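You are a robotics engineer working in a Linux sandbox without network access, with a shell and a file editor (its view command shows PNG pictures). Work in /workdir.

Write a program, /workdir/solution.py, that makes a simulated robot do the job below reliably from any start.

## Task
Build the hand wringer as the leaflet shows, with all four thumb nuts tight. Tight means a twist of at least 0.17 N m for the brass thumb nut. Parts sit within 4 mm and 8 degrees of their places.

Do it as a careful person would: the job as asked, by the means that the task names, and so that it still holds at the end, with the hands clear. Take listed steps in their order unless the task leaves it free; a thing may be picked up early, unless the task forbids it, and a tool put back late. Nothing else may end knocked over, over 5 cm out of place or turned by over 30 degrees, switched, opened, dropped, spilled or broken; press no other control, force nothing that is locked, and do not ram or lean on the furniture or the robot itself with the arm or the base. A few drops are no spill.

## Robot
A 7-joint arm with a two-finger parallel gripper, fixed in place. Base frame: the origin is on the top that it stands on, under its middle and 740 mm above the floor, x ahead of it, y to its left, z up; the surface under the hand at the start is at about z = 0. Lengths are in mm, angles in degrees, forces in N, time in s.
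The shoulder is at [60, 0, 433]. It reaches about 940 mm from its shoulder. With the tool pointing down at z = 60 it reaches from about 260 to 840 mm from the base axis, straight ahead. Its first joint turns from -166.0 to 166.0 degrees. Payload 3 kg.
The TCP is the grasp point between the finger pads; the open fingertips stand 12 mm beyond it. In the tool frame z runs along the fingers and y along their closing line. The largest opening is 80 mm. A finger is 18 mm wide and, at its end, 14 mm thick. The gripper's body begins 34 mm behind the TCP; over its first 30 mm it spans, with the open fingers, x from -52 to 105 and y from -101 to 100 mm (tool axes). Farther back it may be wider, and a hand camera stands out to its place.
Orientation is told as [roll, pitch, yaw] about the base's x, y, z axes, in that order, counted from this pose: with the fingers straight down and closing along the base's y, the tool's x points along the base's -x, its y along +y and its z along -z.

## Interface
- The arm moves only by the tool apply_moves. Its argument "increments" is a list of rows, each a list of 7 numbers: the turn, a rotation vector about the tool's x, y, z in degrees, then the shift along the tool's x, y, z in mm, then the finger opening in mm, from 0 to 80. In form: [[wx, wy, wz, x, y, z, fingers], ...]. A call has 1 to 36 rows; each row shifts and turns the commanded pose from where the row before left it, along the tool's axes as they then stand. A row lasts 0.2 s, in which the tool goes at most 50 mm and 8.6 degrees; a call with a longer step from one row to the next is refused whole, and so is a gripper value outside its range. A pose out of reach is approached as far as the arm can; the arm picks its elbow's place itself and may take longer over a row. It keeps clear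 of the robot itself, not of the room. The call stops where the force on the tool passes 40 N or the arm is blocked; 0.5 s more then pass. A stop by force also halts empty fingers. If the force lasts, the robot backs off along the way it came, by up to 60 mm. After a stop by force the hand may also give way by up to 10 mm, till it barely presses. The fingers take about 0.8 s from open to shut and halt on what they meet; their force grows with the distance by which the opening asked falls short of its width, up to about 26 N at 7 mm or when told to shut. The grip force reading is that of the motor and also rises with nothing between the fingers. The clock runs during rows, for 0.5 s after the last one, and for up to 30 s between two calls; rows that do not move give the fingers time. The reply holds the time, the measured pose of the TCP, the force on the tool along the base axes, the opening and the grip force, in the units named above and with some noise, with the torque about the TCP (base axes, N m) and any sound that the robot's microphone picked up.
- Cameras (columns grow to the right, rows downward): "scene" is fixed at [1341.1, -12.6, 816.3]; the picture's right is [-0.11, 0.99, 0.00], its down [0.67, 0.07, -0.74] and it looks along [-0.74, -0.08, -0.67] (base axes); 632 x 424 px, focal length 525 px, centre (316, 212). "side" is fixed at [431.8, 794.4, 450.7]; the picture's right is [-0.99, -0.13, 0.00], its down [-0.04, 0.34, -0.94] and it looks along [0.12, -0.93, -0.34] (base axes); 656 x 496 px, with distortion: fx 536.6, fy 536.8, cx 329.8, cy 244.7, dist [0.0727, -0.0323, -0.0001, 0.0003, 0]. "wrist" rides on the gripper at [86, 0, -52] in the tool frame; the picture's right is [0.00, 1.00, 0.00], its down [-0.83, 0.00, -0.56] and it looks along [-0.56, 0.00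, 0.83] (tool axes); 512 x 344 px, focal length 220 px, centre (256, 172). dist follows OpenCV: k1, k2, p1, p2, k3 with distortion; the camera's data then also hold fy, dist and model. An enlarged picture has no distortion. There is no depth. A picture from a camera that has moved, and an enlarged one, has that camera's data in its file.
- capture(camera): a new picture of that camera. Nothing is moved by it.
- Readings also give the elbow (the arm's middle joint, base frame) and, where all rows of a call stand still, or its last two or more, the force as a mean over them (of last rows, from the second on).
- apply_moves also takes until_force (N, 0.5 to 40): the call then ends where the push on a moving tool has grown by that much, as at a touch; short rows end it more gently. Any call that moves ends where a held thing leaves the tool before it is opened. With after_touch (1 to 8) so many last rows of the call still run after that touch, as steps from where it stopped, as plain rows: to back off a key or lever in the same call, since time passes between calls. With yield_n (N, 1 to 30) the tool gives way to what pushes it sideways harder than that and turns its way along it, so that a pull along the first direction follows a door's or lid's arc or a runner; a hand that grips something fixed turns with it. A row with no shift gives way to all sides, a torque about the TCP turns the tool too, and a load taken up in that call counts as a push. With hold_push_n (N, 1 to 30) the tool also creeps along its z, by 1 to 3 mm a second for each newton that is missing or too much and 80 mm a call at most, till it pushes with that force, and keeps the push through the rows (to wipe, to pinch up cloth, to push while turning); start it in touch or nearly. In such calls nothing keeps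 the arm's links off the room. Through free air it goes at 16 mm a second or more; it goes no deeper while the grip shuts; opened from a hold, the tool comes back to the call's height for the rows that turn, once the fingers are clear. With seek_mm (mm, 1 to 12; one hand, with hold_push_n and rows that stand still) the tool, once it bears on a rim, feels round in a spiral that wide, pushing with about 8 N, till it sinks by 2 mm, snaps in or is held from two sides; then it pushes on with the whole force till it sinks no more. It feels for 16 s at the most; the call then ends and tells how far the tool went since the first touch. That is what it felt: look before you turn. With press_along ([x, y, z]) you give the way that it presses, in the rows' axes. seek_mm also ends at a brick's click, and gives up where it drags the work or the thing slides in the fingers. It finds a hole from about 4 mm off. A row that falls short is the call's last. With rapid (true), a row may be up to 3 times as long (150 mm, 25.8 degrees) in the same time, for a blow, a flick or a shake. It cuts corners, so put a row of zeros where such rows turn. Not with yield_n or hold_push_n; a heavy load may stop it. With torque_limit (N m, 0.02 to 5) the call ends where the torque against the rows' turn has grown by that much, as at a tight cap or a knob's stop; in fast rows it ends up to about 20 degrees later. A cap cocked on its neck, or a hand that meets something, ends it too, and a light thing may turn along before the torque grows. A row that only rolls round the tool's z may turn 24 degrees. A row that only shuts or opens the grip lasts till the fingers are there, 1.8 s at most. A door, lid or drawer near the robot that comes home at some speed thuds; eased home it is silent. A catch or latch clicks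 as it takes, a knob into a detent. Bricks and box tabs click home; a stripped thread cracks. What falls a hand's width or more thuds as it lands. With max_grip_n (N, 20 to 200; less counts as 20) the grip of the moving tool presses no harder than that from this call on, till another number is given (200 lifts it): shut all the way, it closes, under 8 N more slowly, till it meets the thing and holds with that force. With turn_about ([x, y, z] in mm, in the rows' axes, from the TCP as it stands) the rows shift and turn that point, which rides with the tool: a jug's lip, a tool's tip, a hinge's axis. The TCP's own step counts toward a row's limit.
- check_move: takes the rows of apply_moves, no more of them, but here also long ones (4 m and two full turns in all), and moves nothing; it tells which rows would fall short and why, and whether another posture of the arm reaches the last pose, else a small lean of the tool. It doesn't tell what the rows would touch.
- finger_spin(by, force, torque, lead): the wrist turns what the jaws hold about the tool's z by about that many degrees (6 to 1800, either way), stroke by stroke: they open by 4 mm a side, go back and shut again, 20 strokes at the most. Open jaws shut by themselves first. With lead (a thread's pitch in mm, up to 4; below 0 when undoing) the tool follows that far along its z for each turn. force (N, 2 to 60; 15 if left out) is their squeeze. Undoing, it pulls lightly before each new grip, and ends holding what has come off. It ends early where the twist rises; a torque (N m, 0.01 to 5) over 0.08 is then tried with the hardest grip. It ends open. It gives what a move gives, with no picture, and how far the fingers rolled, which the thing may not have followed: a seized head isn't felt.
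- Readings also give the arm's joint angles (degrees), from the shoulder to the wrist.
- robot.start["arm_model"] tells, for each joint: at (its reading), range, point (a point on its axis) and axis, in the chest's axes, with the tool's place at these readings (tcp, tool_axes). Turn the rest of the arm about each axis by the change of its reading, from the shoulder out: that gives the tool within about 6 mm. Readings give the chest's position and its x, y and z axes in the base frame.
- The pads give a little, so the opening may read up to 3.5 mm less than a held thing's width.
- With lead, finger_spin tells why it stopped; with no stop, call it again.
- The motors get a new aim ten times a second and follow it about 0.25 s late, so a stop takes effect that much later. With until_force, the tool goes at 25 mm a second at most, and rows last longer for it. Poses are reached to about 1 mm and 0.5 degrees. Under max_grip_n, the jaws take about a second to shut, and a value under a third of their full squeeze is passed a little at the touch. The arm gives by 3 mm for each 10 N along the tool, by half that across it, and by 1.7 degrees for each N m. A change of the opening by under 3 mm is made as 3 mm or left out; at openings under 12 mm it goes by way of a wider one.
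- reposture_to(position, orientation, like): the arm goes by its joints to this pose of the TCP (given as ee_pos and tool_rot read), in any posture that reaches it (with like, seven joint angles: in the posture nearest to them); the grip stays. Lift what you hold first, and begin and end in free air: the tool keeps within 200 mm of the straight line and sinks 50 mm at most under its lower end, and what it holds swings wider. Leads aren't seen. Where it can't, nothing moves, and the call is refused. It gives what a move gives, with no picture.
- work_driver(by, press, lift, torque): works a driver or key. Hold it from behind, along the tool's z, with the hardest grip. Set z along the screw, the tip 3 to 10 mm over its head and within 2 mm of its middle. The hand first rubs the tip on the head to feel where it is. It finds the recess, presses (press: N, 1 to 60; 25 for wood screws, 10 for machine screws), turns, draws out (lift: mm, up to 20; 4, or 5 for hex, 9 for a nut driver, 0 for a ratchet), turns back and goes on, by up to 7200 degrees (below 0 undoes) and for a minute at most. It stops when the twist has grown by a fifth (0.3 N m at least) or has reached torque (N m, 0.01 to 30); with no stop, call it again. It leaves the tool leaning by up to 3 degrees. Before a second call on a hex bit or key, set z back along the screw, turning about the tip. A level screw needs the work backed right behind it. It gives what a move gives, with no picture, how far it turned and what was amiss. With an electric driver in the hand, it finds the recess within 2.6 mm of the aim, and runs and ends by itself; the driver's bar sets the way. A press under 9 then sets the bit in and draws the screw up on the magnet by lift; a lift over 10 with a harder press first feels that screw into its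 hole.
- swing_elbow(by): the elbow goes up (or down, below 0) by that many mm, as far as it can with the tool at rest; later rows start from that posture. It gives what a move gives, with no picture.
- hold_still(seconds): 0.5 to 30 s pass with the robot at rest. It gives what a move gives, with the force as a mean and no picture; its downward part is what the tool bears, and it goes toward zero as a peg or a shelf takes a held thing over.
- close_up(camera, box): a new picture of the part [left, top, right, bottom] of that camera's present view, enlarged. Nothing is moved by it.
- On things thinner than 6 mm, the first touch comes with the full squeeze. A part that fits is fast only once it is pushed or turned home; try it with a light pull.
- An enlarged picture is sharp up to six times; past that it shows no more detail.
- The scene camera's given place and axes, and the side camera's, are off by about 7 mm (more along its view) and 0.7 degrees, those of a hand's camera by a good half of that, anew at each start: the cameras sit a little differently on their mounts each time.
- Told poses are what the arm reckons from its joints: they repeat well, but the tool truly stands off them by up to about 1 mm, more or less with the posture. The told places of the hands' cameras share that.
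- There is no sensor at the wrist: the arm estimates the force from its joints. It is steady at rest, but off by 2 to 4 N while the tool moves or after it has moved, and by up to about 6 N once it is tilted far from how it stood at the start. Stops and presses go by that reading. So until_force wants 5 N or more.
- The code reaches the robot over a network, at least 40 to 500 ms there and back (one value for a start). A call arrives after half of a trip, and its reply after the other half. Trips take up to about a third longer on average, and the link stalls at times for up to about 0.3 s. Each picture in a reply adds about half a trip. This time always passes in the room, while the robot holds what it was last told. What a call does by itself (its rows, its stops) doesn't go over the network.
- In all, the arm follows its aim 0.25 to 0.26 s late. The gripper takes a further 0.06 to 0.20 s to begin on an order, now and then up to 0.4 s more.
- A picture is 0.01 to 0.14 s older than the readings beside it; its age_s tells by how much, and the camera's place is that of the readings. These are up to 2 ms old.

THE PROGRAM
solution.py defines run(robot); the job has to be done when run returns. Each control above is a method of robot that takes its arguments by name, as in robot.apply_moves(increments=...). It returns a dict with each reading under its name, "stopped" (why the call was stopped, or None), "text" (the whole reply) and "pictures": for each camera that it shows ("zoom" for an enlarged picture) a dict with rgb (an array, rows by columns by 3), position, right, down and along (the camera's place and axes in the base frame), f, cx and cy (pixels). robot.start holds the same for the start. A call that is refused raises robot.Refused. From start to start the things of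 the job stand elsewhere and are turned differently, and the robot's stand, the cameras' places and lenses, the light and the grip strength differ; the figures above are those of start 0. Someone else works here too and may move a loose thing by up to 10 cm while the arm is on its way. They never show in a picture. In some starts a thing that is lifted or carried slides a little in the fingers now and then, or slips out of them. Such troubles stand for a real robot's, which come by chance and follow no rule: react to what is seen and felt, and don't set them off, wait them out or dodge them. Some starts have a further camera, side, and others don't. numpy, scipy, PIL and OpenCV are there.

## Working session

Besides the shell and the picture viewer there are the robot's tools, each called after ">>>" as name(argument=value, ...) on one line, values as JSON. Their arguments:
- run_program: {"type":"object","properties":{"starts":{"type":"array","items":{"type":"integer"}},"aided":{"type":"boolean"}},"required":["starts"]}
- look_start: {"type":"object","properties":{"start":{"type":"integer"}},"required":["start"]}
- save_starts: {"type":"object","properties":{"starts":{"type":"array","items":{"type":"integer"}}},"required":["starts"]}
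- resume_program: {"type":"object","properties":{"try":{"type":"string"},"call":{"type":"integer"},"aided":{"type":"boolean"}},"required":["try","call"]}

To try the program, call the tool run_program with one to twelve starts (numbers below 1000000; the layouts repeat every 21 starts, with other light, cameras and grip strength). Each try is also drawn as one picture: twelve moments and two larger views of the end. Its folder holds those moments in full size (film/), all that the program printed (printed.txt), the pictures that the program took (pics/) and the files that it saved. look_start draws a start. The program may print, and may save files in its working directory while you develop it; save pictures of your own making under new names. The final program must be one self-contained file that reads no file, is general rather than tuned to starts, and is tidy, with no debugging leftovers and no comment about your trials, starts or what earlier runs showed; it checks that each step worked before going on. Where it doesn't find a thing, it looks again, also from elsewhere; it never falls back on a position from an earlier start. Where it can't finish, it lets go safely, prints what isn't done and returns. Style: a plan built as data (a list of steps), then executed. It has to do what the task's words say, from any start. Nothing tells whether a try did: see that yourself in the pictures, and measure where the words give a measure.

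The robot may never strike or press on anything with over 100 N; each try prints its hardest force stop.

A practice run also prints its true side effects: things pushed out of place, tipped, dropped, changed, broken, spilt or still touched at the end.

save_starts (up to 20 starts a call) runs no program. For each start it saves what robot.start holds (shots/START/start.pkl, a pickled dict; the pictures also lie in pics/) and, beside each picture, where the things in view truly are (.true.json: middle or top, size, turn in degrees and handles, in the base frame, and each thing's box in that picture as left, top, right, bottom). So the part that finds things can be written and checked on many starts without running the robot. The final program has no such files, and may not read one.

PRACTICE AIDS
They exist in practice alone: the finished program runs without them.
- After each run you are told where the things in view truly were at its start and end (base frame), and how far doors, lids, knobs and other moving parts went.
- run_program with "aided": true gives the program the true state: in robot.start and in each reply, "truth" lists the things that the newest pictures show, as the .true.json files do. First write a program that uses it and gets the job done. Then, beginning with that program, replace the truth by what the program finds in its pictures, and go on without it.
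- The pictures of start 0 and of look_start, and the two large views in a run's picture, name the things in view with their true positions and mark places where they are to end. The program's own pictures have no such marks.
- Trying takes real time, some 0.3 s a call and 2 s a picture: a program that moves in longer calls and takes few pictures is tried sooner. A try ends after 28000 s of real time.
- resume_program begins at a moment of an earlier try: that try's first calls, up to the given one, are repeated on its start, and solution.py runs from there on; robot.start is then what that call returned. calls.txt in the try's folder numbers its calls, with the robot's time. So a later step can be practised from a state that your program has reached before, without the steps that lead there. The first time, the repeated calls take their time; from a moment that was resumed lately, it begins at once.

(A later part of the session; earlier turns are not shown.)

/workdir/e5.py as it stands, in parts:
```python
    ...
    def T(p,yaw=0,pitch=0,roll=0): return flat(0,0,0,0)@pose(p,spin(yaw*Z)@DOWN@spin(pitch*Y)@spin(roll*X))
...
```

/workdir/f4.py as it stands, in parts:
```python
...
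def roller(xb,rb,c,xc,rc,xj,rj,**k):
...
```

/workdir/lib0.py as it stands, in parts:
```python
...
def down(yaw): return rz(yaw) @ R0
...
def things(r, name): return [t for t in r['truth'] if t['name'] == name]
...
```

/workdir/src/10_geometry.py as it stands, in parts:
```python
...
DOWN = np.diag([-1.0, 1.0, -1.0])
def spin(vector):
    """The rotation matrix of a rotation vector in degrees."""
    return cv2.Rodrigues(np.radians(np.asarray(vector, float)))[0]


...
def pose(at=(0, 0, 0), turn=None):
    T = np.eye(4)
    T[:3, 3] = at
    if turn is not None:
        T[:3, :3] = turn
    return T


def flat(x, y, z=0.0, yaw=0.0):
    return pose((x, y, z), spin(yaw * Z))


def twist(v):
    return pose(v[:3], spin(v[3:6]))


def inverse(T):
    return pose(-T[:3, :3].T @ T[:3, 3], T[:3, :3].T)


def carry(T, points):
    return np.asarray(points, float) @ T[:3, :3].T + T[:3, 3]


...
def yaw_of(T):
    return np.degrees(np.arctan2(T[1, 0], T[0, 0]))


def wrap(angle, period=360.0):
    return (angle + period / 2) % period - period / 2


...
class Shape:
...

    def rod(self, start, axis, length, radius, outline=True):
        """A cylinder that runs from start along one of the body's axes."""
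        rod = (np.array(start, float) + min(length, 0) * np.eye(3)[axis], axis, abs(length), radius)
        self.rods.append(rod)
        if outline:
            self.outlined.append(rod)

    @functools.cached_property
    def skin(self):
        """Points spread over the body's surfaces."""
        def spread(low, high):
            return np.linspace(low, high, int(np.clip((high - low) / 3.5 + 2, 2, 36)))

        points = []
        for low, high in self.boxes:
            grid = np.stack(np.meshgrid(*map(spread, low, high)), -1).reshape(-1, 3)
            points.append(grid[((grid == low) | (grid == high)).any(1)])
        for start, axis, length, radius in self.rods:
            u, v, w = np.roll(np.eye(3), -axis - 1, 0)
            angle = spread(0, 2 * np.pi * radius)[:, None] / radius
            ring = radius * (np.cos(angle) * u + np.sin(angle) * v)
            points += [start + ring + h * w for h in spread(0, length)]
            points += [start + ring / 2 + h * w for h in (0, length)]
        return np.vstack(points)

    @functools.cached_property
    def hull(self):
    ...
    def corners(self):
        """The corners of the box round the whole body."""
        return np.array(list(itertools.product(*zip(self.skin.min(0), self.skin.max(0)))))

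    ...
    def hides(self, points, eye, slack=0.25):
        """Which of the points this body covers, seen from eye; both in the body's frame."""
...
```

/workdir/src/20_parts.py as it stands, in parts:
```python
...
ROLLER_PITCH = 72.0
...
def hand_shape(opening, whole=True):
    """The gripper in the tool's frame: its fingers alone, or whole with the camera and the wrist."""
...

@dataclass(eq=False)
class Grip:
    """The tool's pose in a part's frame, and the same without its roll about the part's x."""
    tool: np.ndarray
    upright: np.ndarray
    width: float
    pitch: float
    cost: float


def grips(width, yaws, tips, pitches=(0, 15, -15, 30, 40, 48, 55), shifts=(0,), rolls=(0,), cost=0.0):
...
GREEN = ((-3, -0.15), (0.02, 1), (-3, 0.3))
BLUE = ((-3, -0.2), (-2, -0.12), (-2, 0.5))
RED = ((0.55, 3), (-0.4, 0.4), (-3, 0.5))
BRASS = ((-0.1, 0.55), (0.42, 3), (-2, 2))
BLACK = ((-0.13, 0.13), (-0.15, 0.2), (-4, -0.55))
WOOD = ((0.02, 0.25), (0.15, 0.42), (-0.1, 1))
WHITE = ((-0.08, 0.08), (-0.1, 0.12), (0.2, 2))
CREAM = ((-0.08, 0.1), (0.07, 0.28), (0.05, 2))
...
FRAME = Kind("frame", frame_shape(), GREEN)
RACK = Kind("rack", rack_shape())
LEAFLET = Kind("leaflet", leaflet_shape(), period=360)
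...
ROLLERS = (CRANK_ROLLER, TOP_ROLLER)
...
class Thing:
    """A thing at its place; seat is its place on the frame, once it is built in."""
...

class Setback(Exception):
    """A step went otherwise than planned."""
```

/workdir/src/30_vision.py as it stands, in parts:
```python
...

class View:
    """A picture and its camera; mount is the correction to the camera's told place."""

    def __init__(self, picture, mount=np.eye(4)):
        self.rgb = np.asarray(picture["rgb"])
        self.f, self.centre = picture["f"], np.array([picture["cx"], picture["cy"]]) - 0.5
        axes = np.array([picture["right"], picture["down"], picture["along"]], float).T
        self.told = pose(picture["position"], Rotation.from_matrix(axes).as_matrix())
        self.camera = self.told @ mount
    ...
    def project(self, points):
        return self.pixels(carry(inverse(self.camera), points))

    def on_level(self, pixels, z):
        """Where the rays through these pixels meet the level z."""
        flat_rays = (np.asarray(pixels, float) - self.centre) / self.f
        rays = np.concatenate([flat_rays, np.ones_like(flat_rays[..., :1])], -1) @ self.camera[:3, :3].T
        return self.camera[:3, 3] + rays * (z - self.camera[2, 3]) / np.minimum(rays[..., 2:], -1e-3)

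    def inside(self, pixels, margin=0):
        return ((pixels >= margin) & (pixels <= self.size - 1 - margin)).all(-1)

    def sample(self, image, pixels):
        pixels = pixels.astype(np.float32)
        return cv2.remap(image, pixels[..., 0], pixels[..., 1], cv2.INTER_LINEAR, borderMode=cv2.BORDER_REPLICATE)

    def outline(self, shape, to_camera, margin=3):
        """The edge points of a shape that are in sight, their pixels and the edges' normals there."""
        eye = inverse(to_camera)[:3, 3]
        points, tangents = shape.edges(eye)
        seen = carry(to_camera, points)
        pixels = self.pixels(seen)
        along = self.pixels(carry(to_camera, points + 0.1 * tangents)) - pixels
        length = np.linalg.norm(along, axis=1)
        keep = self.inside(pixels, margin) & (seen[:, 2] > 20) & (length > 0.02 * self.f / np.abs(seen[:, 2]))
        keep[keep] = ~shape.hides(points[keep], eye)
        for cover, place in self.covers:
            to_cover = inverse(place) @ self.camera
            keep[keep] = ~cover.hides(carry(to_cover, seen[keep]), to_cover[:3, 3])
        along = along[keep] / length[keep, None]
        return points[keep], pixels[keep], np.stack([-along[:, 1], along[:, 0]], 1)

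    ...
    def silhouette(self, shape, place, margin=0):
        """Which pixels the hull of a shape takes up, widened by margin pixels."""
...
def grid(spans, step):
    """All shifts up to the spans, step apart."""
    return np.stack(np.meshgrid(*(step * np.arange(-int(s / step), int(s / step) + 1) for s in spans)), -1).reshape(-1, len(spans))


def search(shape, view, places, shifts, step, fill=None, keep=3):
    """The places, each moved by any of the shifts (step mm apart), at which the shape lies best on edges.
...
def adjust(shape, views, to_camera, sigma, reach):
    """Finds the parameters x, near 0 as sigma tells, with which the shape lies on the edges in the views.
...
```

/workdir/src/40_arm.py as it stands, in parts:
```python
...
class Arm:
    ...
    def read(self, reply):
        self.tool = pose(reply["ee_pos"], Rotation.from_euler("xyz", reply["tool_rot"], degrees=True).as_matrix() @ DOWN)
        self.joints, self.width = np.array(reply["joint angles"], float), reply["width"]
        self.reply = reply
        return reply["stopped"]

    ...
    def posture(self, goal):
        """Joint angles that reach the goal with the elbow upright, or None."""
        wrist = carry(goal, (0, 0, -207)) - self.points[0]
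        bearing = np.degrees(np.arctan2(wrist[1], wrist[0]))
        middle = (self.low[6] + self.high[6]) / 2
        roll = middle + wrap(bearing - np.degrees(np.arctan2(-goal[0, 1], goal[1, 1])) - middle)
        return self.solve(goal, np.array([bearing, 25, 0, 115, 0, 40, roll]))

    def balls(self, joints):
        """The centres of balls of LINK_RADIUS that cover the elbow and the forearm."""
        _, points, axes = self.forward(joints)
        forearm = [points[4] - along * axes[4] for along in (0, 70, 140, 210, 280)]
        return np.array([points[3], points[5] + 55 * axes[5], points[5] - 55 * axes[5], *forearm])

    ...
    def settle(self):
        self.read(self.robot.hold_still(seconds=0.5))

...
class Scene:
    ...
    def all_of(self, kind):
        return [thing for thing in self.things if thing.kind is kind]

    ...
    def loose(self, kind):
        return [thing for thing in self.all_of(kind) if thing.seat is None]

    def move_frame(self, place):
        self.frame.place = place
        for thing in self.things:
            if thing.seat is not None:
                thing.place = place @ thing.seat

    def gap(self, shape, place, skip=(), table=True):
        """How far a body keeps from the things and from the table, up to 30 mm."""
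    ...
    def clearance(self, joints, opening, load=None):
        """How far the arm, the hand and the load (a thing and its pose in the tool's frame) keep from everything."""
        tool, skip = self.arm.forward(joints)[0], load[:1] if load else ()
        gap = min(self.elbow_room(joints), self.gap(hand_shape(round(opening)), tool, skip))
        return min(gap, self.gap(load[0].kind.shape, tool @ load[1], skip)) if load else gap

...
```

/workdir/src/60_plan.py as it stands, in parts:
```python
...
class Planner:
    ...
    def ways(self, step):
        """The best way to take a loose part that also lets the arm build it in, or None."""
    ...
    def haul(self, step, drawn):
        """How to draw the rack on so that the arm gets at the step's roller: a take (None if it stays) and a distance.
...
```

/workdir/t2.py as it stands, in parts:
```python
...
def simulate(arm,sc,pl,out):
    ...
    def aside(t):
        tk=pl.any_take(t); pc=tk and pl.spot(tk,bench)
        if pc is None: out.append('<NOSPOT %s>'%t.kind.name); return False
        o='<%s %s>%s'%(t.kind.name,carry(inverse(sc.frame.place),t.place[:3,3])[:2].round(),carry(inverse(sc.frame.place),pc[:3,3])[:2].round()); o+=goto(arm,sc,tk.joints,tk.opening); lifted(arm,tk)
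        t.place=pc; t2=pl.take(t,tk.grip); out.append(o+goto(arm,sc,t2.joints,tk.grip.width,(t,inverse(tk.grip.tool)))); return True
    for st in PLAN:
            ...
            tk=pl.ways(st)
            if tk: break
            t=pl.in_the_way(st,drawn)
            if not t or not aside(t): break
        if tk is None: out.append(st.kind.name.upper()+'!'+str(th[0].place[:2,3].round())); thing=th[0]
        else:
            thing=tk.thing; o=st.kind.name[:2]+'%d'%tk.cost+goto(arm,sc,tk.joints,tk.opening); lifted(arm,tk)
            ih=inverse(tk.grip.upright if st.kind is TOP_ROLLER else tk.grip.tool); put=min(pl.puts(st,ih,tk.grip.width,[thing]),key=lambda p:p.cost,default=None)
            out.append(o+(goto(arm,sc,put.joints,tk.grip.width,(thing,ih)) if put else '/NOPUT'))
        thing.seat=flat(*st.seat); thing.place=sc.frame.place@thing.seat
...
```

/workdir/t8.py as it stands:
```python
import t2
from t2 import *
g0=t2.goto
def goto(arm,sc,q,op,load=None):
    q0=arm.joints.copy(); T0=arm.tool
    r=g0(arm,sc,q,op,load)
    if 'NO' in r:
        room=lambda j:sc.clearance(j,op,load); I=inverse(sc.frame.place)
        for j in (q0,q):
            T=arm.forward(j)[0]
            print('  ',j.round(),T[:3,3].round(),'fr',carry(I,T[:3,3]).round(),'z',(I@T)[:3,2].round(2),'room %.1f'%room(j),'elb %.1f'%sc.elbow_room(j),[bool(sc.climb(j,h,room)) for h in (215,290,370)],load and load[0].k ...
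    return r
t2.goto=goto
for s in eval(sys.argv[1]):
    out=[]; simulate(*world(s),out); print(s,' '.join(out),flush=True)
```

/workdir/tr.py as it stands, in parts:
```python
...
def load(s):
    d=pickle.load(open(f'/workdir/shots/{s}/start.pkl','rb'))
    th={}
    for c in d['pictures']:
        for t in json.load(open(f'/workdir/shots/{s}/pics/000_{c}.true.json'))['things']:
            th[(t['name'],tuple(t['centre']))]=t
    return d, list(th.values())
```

```bash
cd /workdir
python3 - <<'EOF'
p='src/30_vision.py'; s=open(p).read()
s=s.replace('''    def sample(self, image, pixels):''','''    @functools.cached_property
    def hues(self):
        """log(red / green), log(green / blue) and log(green) of each pixel."""
        red, green, blue = cv2.split(np.log(cv2.GaussianBlur(self.rgb.astype(np.float32), (0, 0), 0.7) + 8))
        return cv2.merge([red - green, green - blue, green])

    def likeness(self, colour, table):
        """How much each pixel looks like a colour, from 0 to 1, where the table has these hues."""
        low, high = np.array(colour, np.float32).T + np.float32(table)
        return np.clip(0.5 + (np.minimum(self.hues - low, high - self.hues) / np.float32([0.06, 0.06, 0.2])).min(2), 0, 1)

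    def sample(self, image, pixels):''')
s=s.replace('''    def outline(self, shape, to_camera, margin=3):''','''    def cover(self, bodies):
        """Names the bodies (shapes and their places) that may hide what is looked for."""
        self.covers = []
        for shape, place in bodies:
            pixels = self.project(carry(place, shape.corners))
            if (pixels.max(0) > 0).all() and (pixels.min(0) < self.size).all():
                self.covers.append((shape, place))

    def outline(self, shape, to_camera, margin=3):''')
s=s.replace('''        for cover, place in self.covers:
            to_cover = inverse(place) @ self.camera
            keep[keep] = ~cover.hides(carry(to_cover, seen[keep]), to_cover[:3, 3])
''','''        keep[keep] = in_sight(carry(self.camera, seen[keep]), self.camera[:3, 3], self.covers)
''')
s=s.replace('''class View:''','''def in_sight(points, eye, bodies):
    """Which of the points none of the bodies (shapes and their places) hides from the eye."""
    seen = np.ones(len(points), bool)
    for shape, place in bodies:
        into = inverse(place)
        local, local_eye = carry(into, points), carry(into, eye)
        near = seen & ((np.maximum(local, local_eye) > shape.corners[0]) & (np.minimum(local, local_eye) < shape.corners[-1])).all(1)
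        if near.any():
            seen[near] = ~shape.hides(local[near], local_eye)
    return seen


class View:''',1)
open(p,'w').write(s)
p='src/10_geometry.py'; s=open(p).read()
s=s.replace('''def wrap(''','''def levelled(T, z):
    return flat(T[0, 3], T[1, 3], z, yaw_of(T))


def wrap(''')
open(p,'w').write(s)
EOF
cat > src/50_eyes.py <<'EOF'


# ---------------------------------------------------------------- finding things

FOUND = 0.4  # the score from which a fit counts
LYING = (3, 3, 0.7, 0.2, 0.2, 5)  # how far a thing that lies flat may be off its guessed place, in mm and degrees
SEATED = (2, 2, 3, 2, 2, 3)
HELD = (3, 0.4, 3, 0.7, 5, 0.7)


def blobs(mask):
    """The pixels of each patch of a mask, the largest first."""
    count, labels = cv2.connectedComponents(cv2.morphologyEx(mask.astype(np.uint8), cv2.MORPH_OPEN, np.ones((3, 3))))
    return sorted((np.argwhere(labels == k)[:, ::-1] for k in range(1, count)), key=len, reverse=True)


def best_fit(shape, view, guesses, shifts, step, fill, sigma, pivot=np.eye(4)):
    """The score and the place of a shape that lies at one of the guesses, moved by one of the shifts.

    sigma tells how it may then still move, about pivot in its own frame.
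    """
    into, back = inverse(view.camera), inverse(pivot)
    best = (0.0, guesses[0])
    for guess in search(shape, view, guesses, shifts, step, fill):
        x, share = adjust(shape, [view], lambda x, _: into @ guess @ pivot @ twist(x) @ back, sigma, 2.5 * step)
        place = guess @ pivot @ twist(x) @ back
        face = carry(place, shape.face)
        face = face[view.inside(view.project(face)) & in_sight(face, view.camera[:3, 3], view.covers)]
        colour = view.sample(fill, view.project(face)[None]).mean() if len(face) else 0.5
        best = max(best, (share * min(1.0, 0.4 + colour), place), key=lambda fit: fit[0])
    return best


def fit_lying(kind, view, fill, place, spread, turn, sigma=LYING):
    """Fits a thing that lies flat, up to spread mm and turn degrees off the place."""
    step = max(1.0, kind.size / 70, spread / 20)
    turns = grid([min(turn, kind.period / 2)], np.degrees(3 * step / kind.size))[:, 0]
    guesses = [place @ flat(0, 0, 0, angle) for angle in turns]
    return best_fit(kind.shape, view, guesses, grid((spread, spread, 0), step), step, fill, sigma)


def overview(picture):
    """The places of the frame and of the leaflet in a picture of the whole bench, or None.

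    Seen from before the leaflet, the frame's x points to the right.
    """
    view = View(picture)
    green = view.likeness(GREEN, np.median(view.hues, (0, 1)))
    for blob in blobs(green > 0.5)[:2]:
        guess = flat(*view.on_level(blob.mean(0), 30)[:2])
        score, frame = fit_lying(FRAME, view, green, guess, 50, 90, (8, 8, 5, 0.3, 0.3, 4))
        if score > FOUND:
            break
    else:
        return None
    light, window = np.ascontiguousarray(view.hues[..., 2]), np.ones((int(view.f / 45) | 1,) * 2, np.uint8)
    around = grid((200, 100, 0), 25)
    table = np.median(view.sample(light, view.project(carry(frame, around[np.abs(around[:, 0]) > 140]))[None]))
    paper = cv2.morphologyEx(light, cv2.MORPH_CLOSE, window)
    printed = cv2.blur(((paper > table + 0.2) & (paper - cv2.erode(light, window) > 0.25)).astype(np.float32), window.shape)
    guesses = [frame @ flat(0, 0, 0, side) @ flat(0, 200, 0, yaw) for side in (0, 180) for yaw in range(-40, 41, 4)]
    score, leaflet = best_fit(LEAFLET.shape, view, guesses, grid((300, 300, 0), 12), 12, printed, (10, 10, 5, 0.5, 0.5, 4))
    if (inverse(frame) @ leaflet)[1, 3] < 0:
        frame = frame @ flat(0, 0, 0, 180)
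    if score < 0.6 or FRAME.shape.gap(LEAFLET.shape, inverse(frame) @ leaflet, 20) < 10:
        return None
    return levelled(frame, 0), levelled(frame, 0) @ levelled(inverse(frame) @ leaflet, 0)


class Eyes:
    """The camera on the hand: lens is its told pose in the tool's frame, mount the correction to it."""

    def __init__(self, robot, arm, scene):
        self.robot, self.arm, self.scene = robot, arm, scene
        self.wide = View(robot.start["pictures"]["wrist"])
        self.lens, self.mount = inverse(arm.tool) @ self.wide.told, np.eye(4)
        self.table = None

    def picture(self, points=None):
        """A new picture, enlarged to the points if there are any."""
        self.arm.settle()
        if points is None:
            return View(self.robot.capture(camera="wrist")["pictures"]["wrist"], self.mount)
        size = self.wide.size
        pixels = np.clip(self.wide.pixels(carry(inverse(self.arm.tool @ self.lens @ self.mount), points)), 0, size)
        half = np.clip((np.ptp(pixels, axis=0) / size).max(), 0.17, 1) * size / 2
        middle = np.clip((pixels.min(0) + pixels.max(0)) / 2, half, size - half)
        reply = self.robot.close_up(camera="wrist", box=np.r_[middle - half, middle + half].tolist())
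        return View(reply["pictures"]["zoom"], self.mount)

    def bodies(self, *skip):
        """All that can hide something from the camera."""
        fingers = (hand_shape(round(self.arm.width), False), self.arm.tool)
        return [fingers] + [(thing.kind.shape, thing.place) for thing in self.scene.things if thing not in skip]

    def viewpoints(self, points, distance, skip=()):
        """Postures that show the points from this distance, the best first."""
        camera, target, found = self.lens @ self.mount, (points.min(0) + points.max(0)) / 2, []
        bearing = np.degrees(np.arctan2(*(target - self.arm.points[0])[1::-1]))
        for pitch, turn in itertools.product((20, 0, 35, -15), range(0, 360, 30)):
            axes = spin((bearing + turn) * Z) @ DOWN @ spin(pitch * Y)
            eye = target - distance * axes @ camera[:3, 2]
            tool = pose(eye - axes @ camera[:3, 3], axes)
            joints = self.arm.posture(tool) if tool[2, 3] > 125 else None
            if joints is None or not self.arm.at_ease(joints) or self.scene.clearance(joints, self.arm.opening) < 22:
                continue
            bodies = [(hand_shape(round(self.arm.opening), False), tool)] + self.bodies(*skip)[1:]
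            seen = in_sight(points, eye, bodies) & self.wide.inside(self.wide.pixels(carry(inverse(tool @ camera), points)), 10)
            found.append((abs(pitch - 20) / 200 + np.abs(joints - self.arm.joints).sum() / 2000 - seen.mean(), joints))
        return [joints for _, joints in sorted(found, key=lambda pair: pair[0])]

    def learn_table(self, view):
        """Takes the table's hues from around the frame."""
        around = grid((200, 130, 0), 10)
        pixels = view.project(carry(self.scene.frame.place, around[(np.abs(around) > (150, 95, 0)).any(1)]))
        self.table = np.median(view.sample(view.hues, pixels[view.inside(pixels)][None])[0], 0)

    def calibrate(self, views):
        """Finds the camera's mount and the frame's place from several views of the frame; tells how well they fit."""
        for reach in (10, 3):
            mount, frame = self.mount, self.scene.frame.place
            x, share = adjust(FRAME.shape, views, lambda x, k: inverse(views[k].told @ mount @ twist(x[:6])) @ frame @ twist(x[6:]),
                              (5, 5, 5, 0.6, 0.6, 0.6, 10, 10, 0.1, 0.02, 0.02, 3), reach)
            self.mount = mount @ twist(x[:6])
            self.scene.move_frame(levelled(frame @ twist(x[6:]), 0))
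        return share

    def locate(self, thing, spread, turn, view=None):
        """Looks for a thing that lies flat near its place; returns the score and the place."""
        kind = thing.kind
        view = view or self.picture(carry(thing.place, kind.shape.corners + np.sign(kind.shape.corners) * (spread + 4, spread + 4, 0)))
        view.cover(self.bodies(thing))
        score, place = fit_lying(kind, view, view.likeness(kind.colour, self.table), thing.place, spread, turn)
        return score, levelled(place, place[2, 3])

    def identify(self, kinds, points):
        """The thing of one of these kinds that lies whole in view about these points, or None."""
        middle, span = (points.min(0) + points.max(0)) / 2, np.ptp(points, axis=0).max() / 2
        size = max(kind.size for kind in kinds)
        view = self.picture(np.vstack([points, middle + grid((1, 1, 0), 1) * (span + 12)]))
        fits = [(*self.locate(Thing(kind, flat(*middle[:2], kind.rest)), max(8, 0.2 * size, span - 0.3 * size), 180, view), kind)
                for kind in kinds]
        score, place, kind = max(fits, key=lambda fit: fit[0])
        whole = view.inside(view.project(carry(place, kind.shape.hull))).mean() > 0.8
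        if score > FOUND and whole and self.scene.gap(kind.shape, place, self.scene.all_of(RACK), table=False) > -2:
            return Thing(kind, levelled(place, kind.rest))
        return None

    def spot(self, missing):
        """Adds the missing things that are in view to the scene; returns the view and the points that stay in doubt."""
        view, doubts = self.picture(), [np.zeros((0, 3))]
        for colour in (BLUE, CREAM, WOOD, WHITE, GREEN, RED, BRASS, BLACK):
            mask = view.likeness(colour, self.table) > 0.5
            while kinds := [kind for kind in missing() if kind.colour == colour]:
                for shape, place in self.bodies()[1:]:
                    mask &= ~view.silhouette(shape, place, 1)
                blob = next(iter(blobs(mask)), None)
                if blob is None:
                    break
                points = view.on_level(blob, kinds[0].rest + 8)
                area = len(blob) * (np.linalg.norm(points.mean(0) - view.camera[:3, 3]) / view.f) ** 2
                plan = np.prod(np.ptp(kinds[0].shape.corners, axis=0)[:2])
                if 0.12 * plan < area < 5 * plan and in_sight(points, view.camera[:3, 3], self.bodies()).mean() > 0.6 \
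                        and np.ptp(points, axis=0).max() < 3 * kinds[0].size:
                    thing = self.identify(kinds, points)
                    if thing:
                        self.scene.add(thing)
                        continue
                    doubts.append(points)
                mask[blob[:, 1], blob[:, 0]] = False
        return view, np.vstack(doubts)

    def in_hand(self, load, view, spread):
        """Fits the held part, which may have slid and swung between the jaws; returns the score and its pose in them."""
        thing, tool = load.thing, view.told @ inverse(self.lens)
        view.cover(self.bodies(thing))
        swings = grid([2.5 * spread * min(1, 60 / thing.kind.size)], np.degrees(3 / thing.kind.size))[:, 0]
        guesses = [tool @ twist((0, 0, 0, 0, angle, 0)) @ load.in_hand for angle in swings]
        score, place = best_fit(thing.kind.shape, view, guesses, grid((spread, 0, spread), 0.8) @ tool[:3, :3].T, 0.8,
                                view.likeness(thing.kind.colour, self.table), HELD, inverse(load.in_hand))
        return score, inverse(tool) @ place

    def frame_under(self, view, spread):
        """Fits the frame as it shows from here, with the arm's small errors; returns the score and its place."""
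        frame = self.scene.frame
        view.cover(self.bodies(frame))
        return best_fit(FRAME.shape, view, [levelled(frame.place, 0)], grid((spread, spread, 0), 1), 1,
                        view.likeness(GREEN, self.table), (2, 2, 1, 0.1, 0.1, 0.3))

    def seated(self, thing):
        """Fits a part near its seat; returns the score and its place."""
        shape = thing.kind.shape
        view = self.picture(carry(thing.place, shape.corners + 14 * np.sign(shape.corners - shape.corners.mean(0))))
        view.cover(self.bodies(thing))
        return best_fit(shape, view, [thing.place], grid((2, 2, 8), 1), 1, view.likeness(thing.kind.colour, self.table), SEATED)
EOF
python3 - <<'EOF'
p='src/40_arm.py'; s=open(p).read()
s=s.replace('''    def balls(self''','''    def at_ease(self, joints):
        """Whether every joint has some play left."""
        return np.minimum(joints - self.low, self.high - joints).min() > 5

    def balls(self''')
s=s.replace('''    def move_frame(self''','''    def add(self, thing):
        """Notes a thing; the rack lies under the two rollers, with its y toward the top roller."""
        self.things.append(thing)
        rollers = [roller for kind in ROLLERS for roller in self.loose(kind)]
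        if len(rollers) == 2 and not self.all_of(RACK):
            crank, top = (roller.place for roller in rollers)
            side = np.sign((inverse(top) @ crank)[1, 3])
            self.things.append(Thing(RACK, levelled(top @ flat(0, side * ROLLER_PITCH / 2, 0, 90 + 90 * side), 0)))

    def move_frame(self''')
s=s.replace('''self.gap(load[0].kind.shape, tool @ load[1], skip)) if load else gap''','''self.gap(load.thing.kind.shape, tool @ load.in_hand, skip)) if load else gap''')
s=s.replace("load[:1] if load else ()","[load.thing] if load else []")
s=s.replace("and the load (a thing and its pose in the tool's frame) keep","and the load keep")
open(p,'w').write(s)
p='src/20_parts.py'; s=open(p).read()
s=s.replace('''class Setback(''','''@dataclass
class Load:
    """A thing in the jaws, its pose in the tool's frame, and where it lay."""
    thing: Thing
    in_hand: np.ndarray
    grip: Grip = None
    origin: np.ndarray = None


class Setback(''')
open(p,'w').write(s)
s=open('t2.py').read()
s=s.replace("(t,inverse(tk.grip.tool))","Load(t,inverse(tk.grip.tool))").replace("(thing,ih))","Load(thing,ih))")
open('t2.py','w').write(s)
s=open('t8.py').read().replace("load[0].kind","load.thing.kind"); open('t8.py','w').write(s)
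EOF
cat > t1.py <<'EOF'
from dev import *
from tr import load
leaf=pickle.load(open('leaf.pkl','rb'))
bf=best_fit; sc=[]
def best_fit(*a,**k):
    r=bf(*a,**k); sc.append(round(float(r[0]),2)); return r
import dev; dev.best_fit=best_fit
for s in eval(sys.argv[1]):
    d,th=load(s); t0=time.time(); sc.clear(); r=overview(d['pictures']['scene']); tf=[t for t in th if t['name']=='wringer frame'][0]; Ft=flat(*tf['centre'][:2],0,tf['yaw'])
    if r is None: print(s,sc,None); continue
    e=inverse(Ft)@r[0]; rel=inverse(r[0])@r[1]; old=inverse(Ft)@leaf[s]
    print(s,sc,e[:2,3].round(),round(yaw_of(e),1),'leaf',rel[:2,3].round(),round(yaw_of(rel),1),'vs old',(rel-old)[:2,3].round(),'%.1fs'%(time.time()-t0))
EOF
export OMP_NUM_THREADS=1 OPENBLAS_NUM_THREADS=1; (python3 t1.py 'range(20)' > v/o1.txt 2>&1 & python3 t1.py 'range(21,41)' > v/o2.txt 2>&1; wait); paste v/o1.txt v/o2.txt | sed 's/  */ /g'
```

```text
0 [0.71, 0.87] [ 3. -7.] -0.5 leaf [ 95. 160.] 10.5 vs old [0. 0.] 1.9s	21 [0.81, 0.74] [-2. -6.] -0.1 leaf [ 97. 155.] 11.5 vs old [ 0. -0.] 2.1s
1 [0.77, 0.85] [-2. 24.] 0.6 leaf [ 9. 185.] 4.9 vs old [-0. 0.] 1.9s	22 [0.76, 0.82] [-5. 14.] -0.2 leaf [ 2. 189.] 5.0 vs old [-0. 0.] 2.0s
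2 [0.76, 0.91] [ -5. -12.] 0.3 leaf [ 23. 206.] -12.7 vs old [2. 1.] 1.9s	23 [0.73, 0.91] [-20. -13.] 0.4 leaf [ 28. 208.] -12.7 vs old [1. 1.] 2.0s
3 [0.81, 0.86] [-0. 8.] -0.8 leaf [-96. 178.] 3.6 vs old [ 0. -0.] 1.9s	24 [0.77, 0.81] [ 5. 11.] -1.7 leaf [-105. 181.] 4.0 vs old [-0. 0.] 2.0s
4 [0.78, 0.72] [-2. 2.] 0.6 leaf [164. 149.] -8.6 vs old [-0. 0.] 2.0s	25 [0.76, 0.74] [-2. 1.] -0.2 leaf [163. 148.] -8.7 vs old [-0. 0.] 2.0s
5 [0.71, 0.91] [-6. -2.] -0.0 leaf [ 86. 204.] 5.3 vs old [-0. -0.] 2.0s	26 [0.72, 0.91] [-21. 1.] 0.0 leaf [ 86. 204.] 5.4 vs old [0. 0.] 1.9s
6 [0.75, 0.7] [-8. 6.] -0.1 leaf [ 85. 213.] -1.4 vs old [ 1. -1.] 1.9s	27 [0.69, 0.91] [-3. 8.] 0.6 leaf [ 87. 219.] -1.5 vs old [1. 1.] 2.0s
7 [0.75, 0.87] [-16. -9.] 0.6 leaf [197. 118.] -7.6 vs old [1. 0.] 1.9s	28 [0.75, 0.9] [-12. -8.] 0.1 leaf [192. 116.] -7.6 vs old [-1. -1.] 2.0s
8 [0.79, 0.72] [ 7. -1.] -0.2 leaf [173. 158.] 11.2 vs old [-1. 0.] 2.0s	29 [0.79, 0.82] [-23. -2.] 0.5 leaf [189. 145.] 10.7 vs old [ 2. -2.] 2.0s
9 [0.74, 0.91] [-2. -7.] -0.9 leaf [-57. 195.] -2.4 vs old [-0. -0.] 2.0s	30 [0.8, 0.77] [ 2. -13.] -0.5 leaf [-62. 194.] -2.3 vs old [-1. 1.] 1.9s
10 [0.75, 0.75] [11. 5.] -0.5 leaf [106. 147.] -20.1 vs old [4. 1.] 1.9s	31 [0.73, 0.9] [ 6. -7.] -0.5 leaf [106. 146.] -20.0 vs old [-0. 0.] 2.0s
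11 [0.71, 0.45] None	32 [0.7, 0.73] [-13. -1.] 0.3 leaf [109. 185.] 14.8 vs old [-1. 1.] 2.0s
12 [0.77, 0.45] None	33 [0.68, 0.9] [17. 25.] -0.4 leaf [ 37. 173.] 21.5 vs old [ 5. -9.] 2.0s
13 [0.72, 0.9] [18. 7.] -0.8 leaf [-35. 166.] 4.5 vs old [1. 1.] 1.9s	34 [0.76, 0.81] [-1. 9.] 0.4 leaf [-31. 164.] 6.3 vs old [6. 2.] 1.8s
14 [0.72, 0.87] [10. 6.] -1.6 leaf [133. 167.] 14.5 vs old [-2. -1.] 1.7s	35 [0.68, 0.91] [21. 19.] 0.0 leaf [140. 169.] 13.5 vs old [-0. 0.] 1.7s
15 [0.77, 0.89] [ 10. -13.] -1.4 leaf [ 53. 163.] -14.3 vs old [ 0. -0.] 1.8s	36 [0.79, 0.91] [8. 8.] 0.1 leaf [ 57. 157.] -15.1 vs old [ 0. -0.] 1.8s
16 [0.78, 0.83] [ 6. -12.] -0.8 leaf [159. 131.] -6.6 vs old [-10. 7.] 1.7s	37 [0.76, 0.86] [-16. 4.] 0.7 leaf [173. 120.] -7.1 vs old [-1. 1.] 1.8s
17 [0.78, 0.9] [-6. 5.] 0.8 leaf [164. 166.] 17.3 vs old [ 0. -0.] 1.8s	38 [0.75, 0.62] [2. 0.] -0.1 leaf [156. 165.] 16.7 vs old [-2. 1.] 1.9s
18 [0.78, 0.79] [-9. 16.] 0.5 leaf [ 71. 148.] -9.8 vs old [ 1. -2.] 1.8s	39 [0.69, 0.9] [-2. 3.] -0.5 leaf [ 66. 150.] -10.2 vs old [-1. -1.] 1.9s
19 [0.74, 0.84] [15. -2.] -0.9 leaf [ 34. 168.] -1.6 vs old [-0. -0.] 1.9s	40 [0.71, 0.91] [19. -4.] -1.3 leaf [ 32. 169.] -1.7 vs old [0. 0.] 1.8s
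```

```bash
cd /workdir; ls; wc -l src/*.py
```

```text
ba1.py
dev.py
e1.py
e2.py
e3.py
e4.py
e5.py
f1.py
f2.py
f3.py
f4.py
f5.py
f6.py
f7.py
f8.py
geo.py
grid.py
kin.py
leaf.pkl
lib0.py
mont.py
pics
runs
shots
showlog.py
solution.py
src
start0
t1.py
t2.py
t3.py
t4.py
t5.py
t6.py
t7.py
t8.py
t_v.py
tr.py
v
  237 src/10_geometry.py
  235 src/20_parts.py
  184 src/30_vision.py
  237 src/40_arm.py
  195 src/50_eyes.py
  246 src/60_plan.py
    0 src/70_job.py
 1334 total
```

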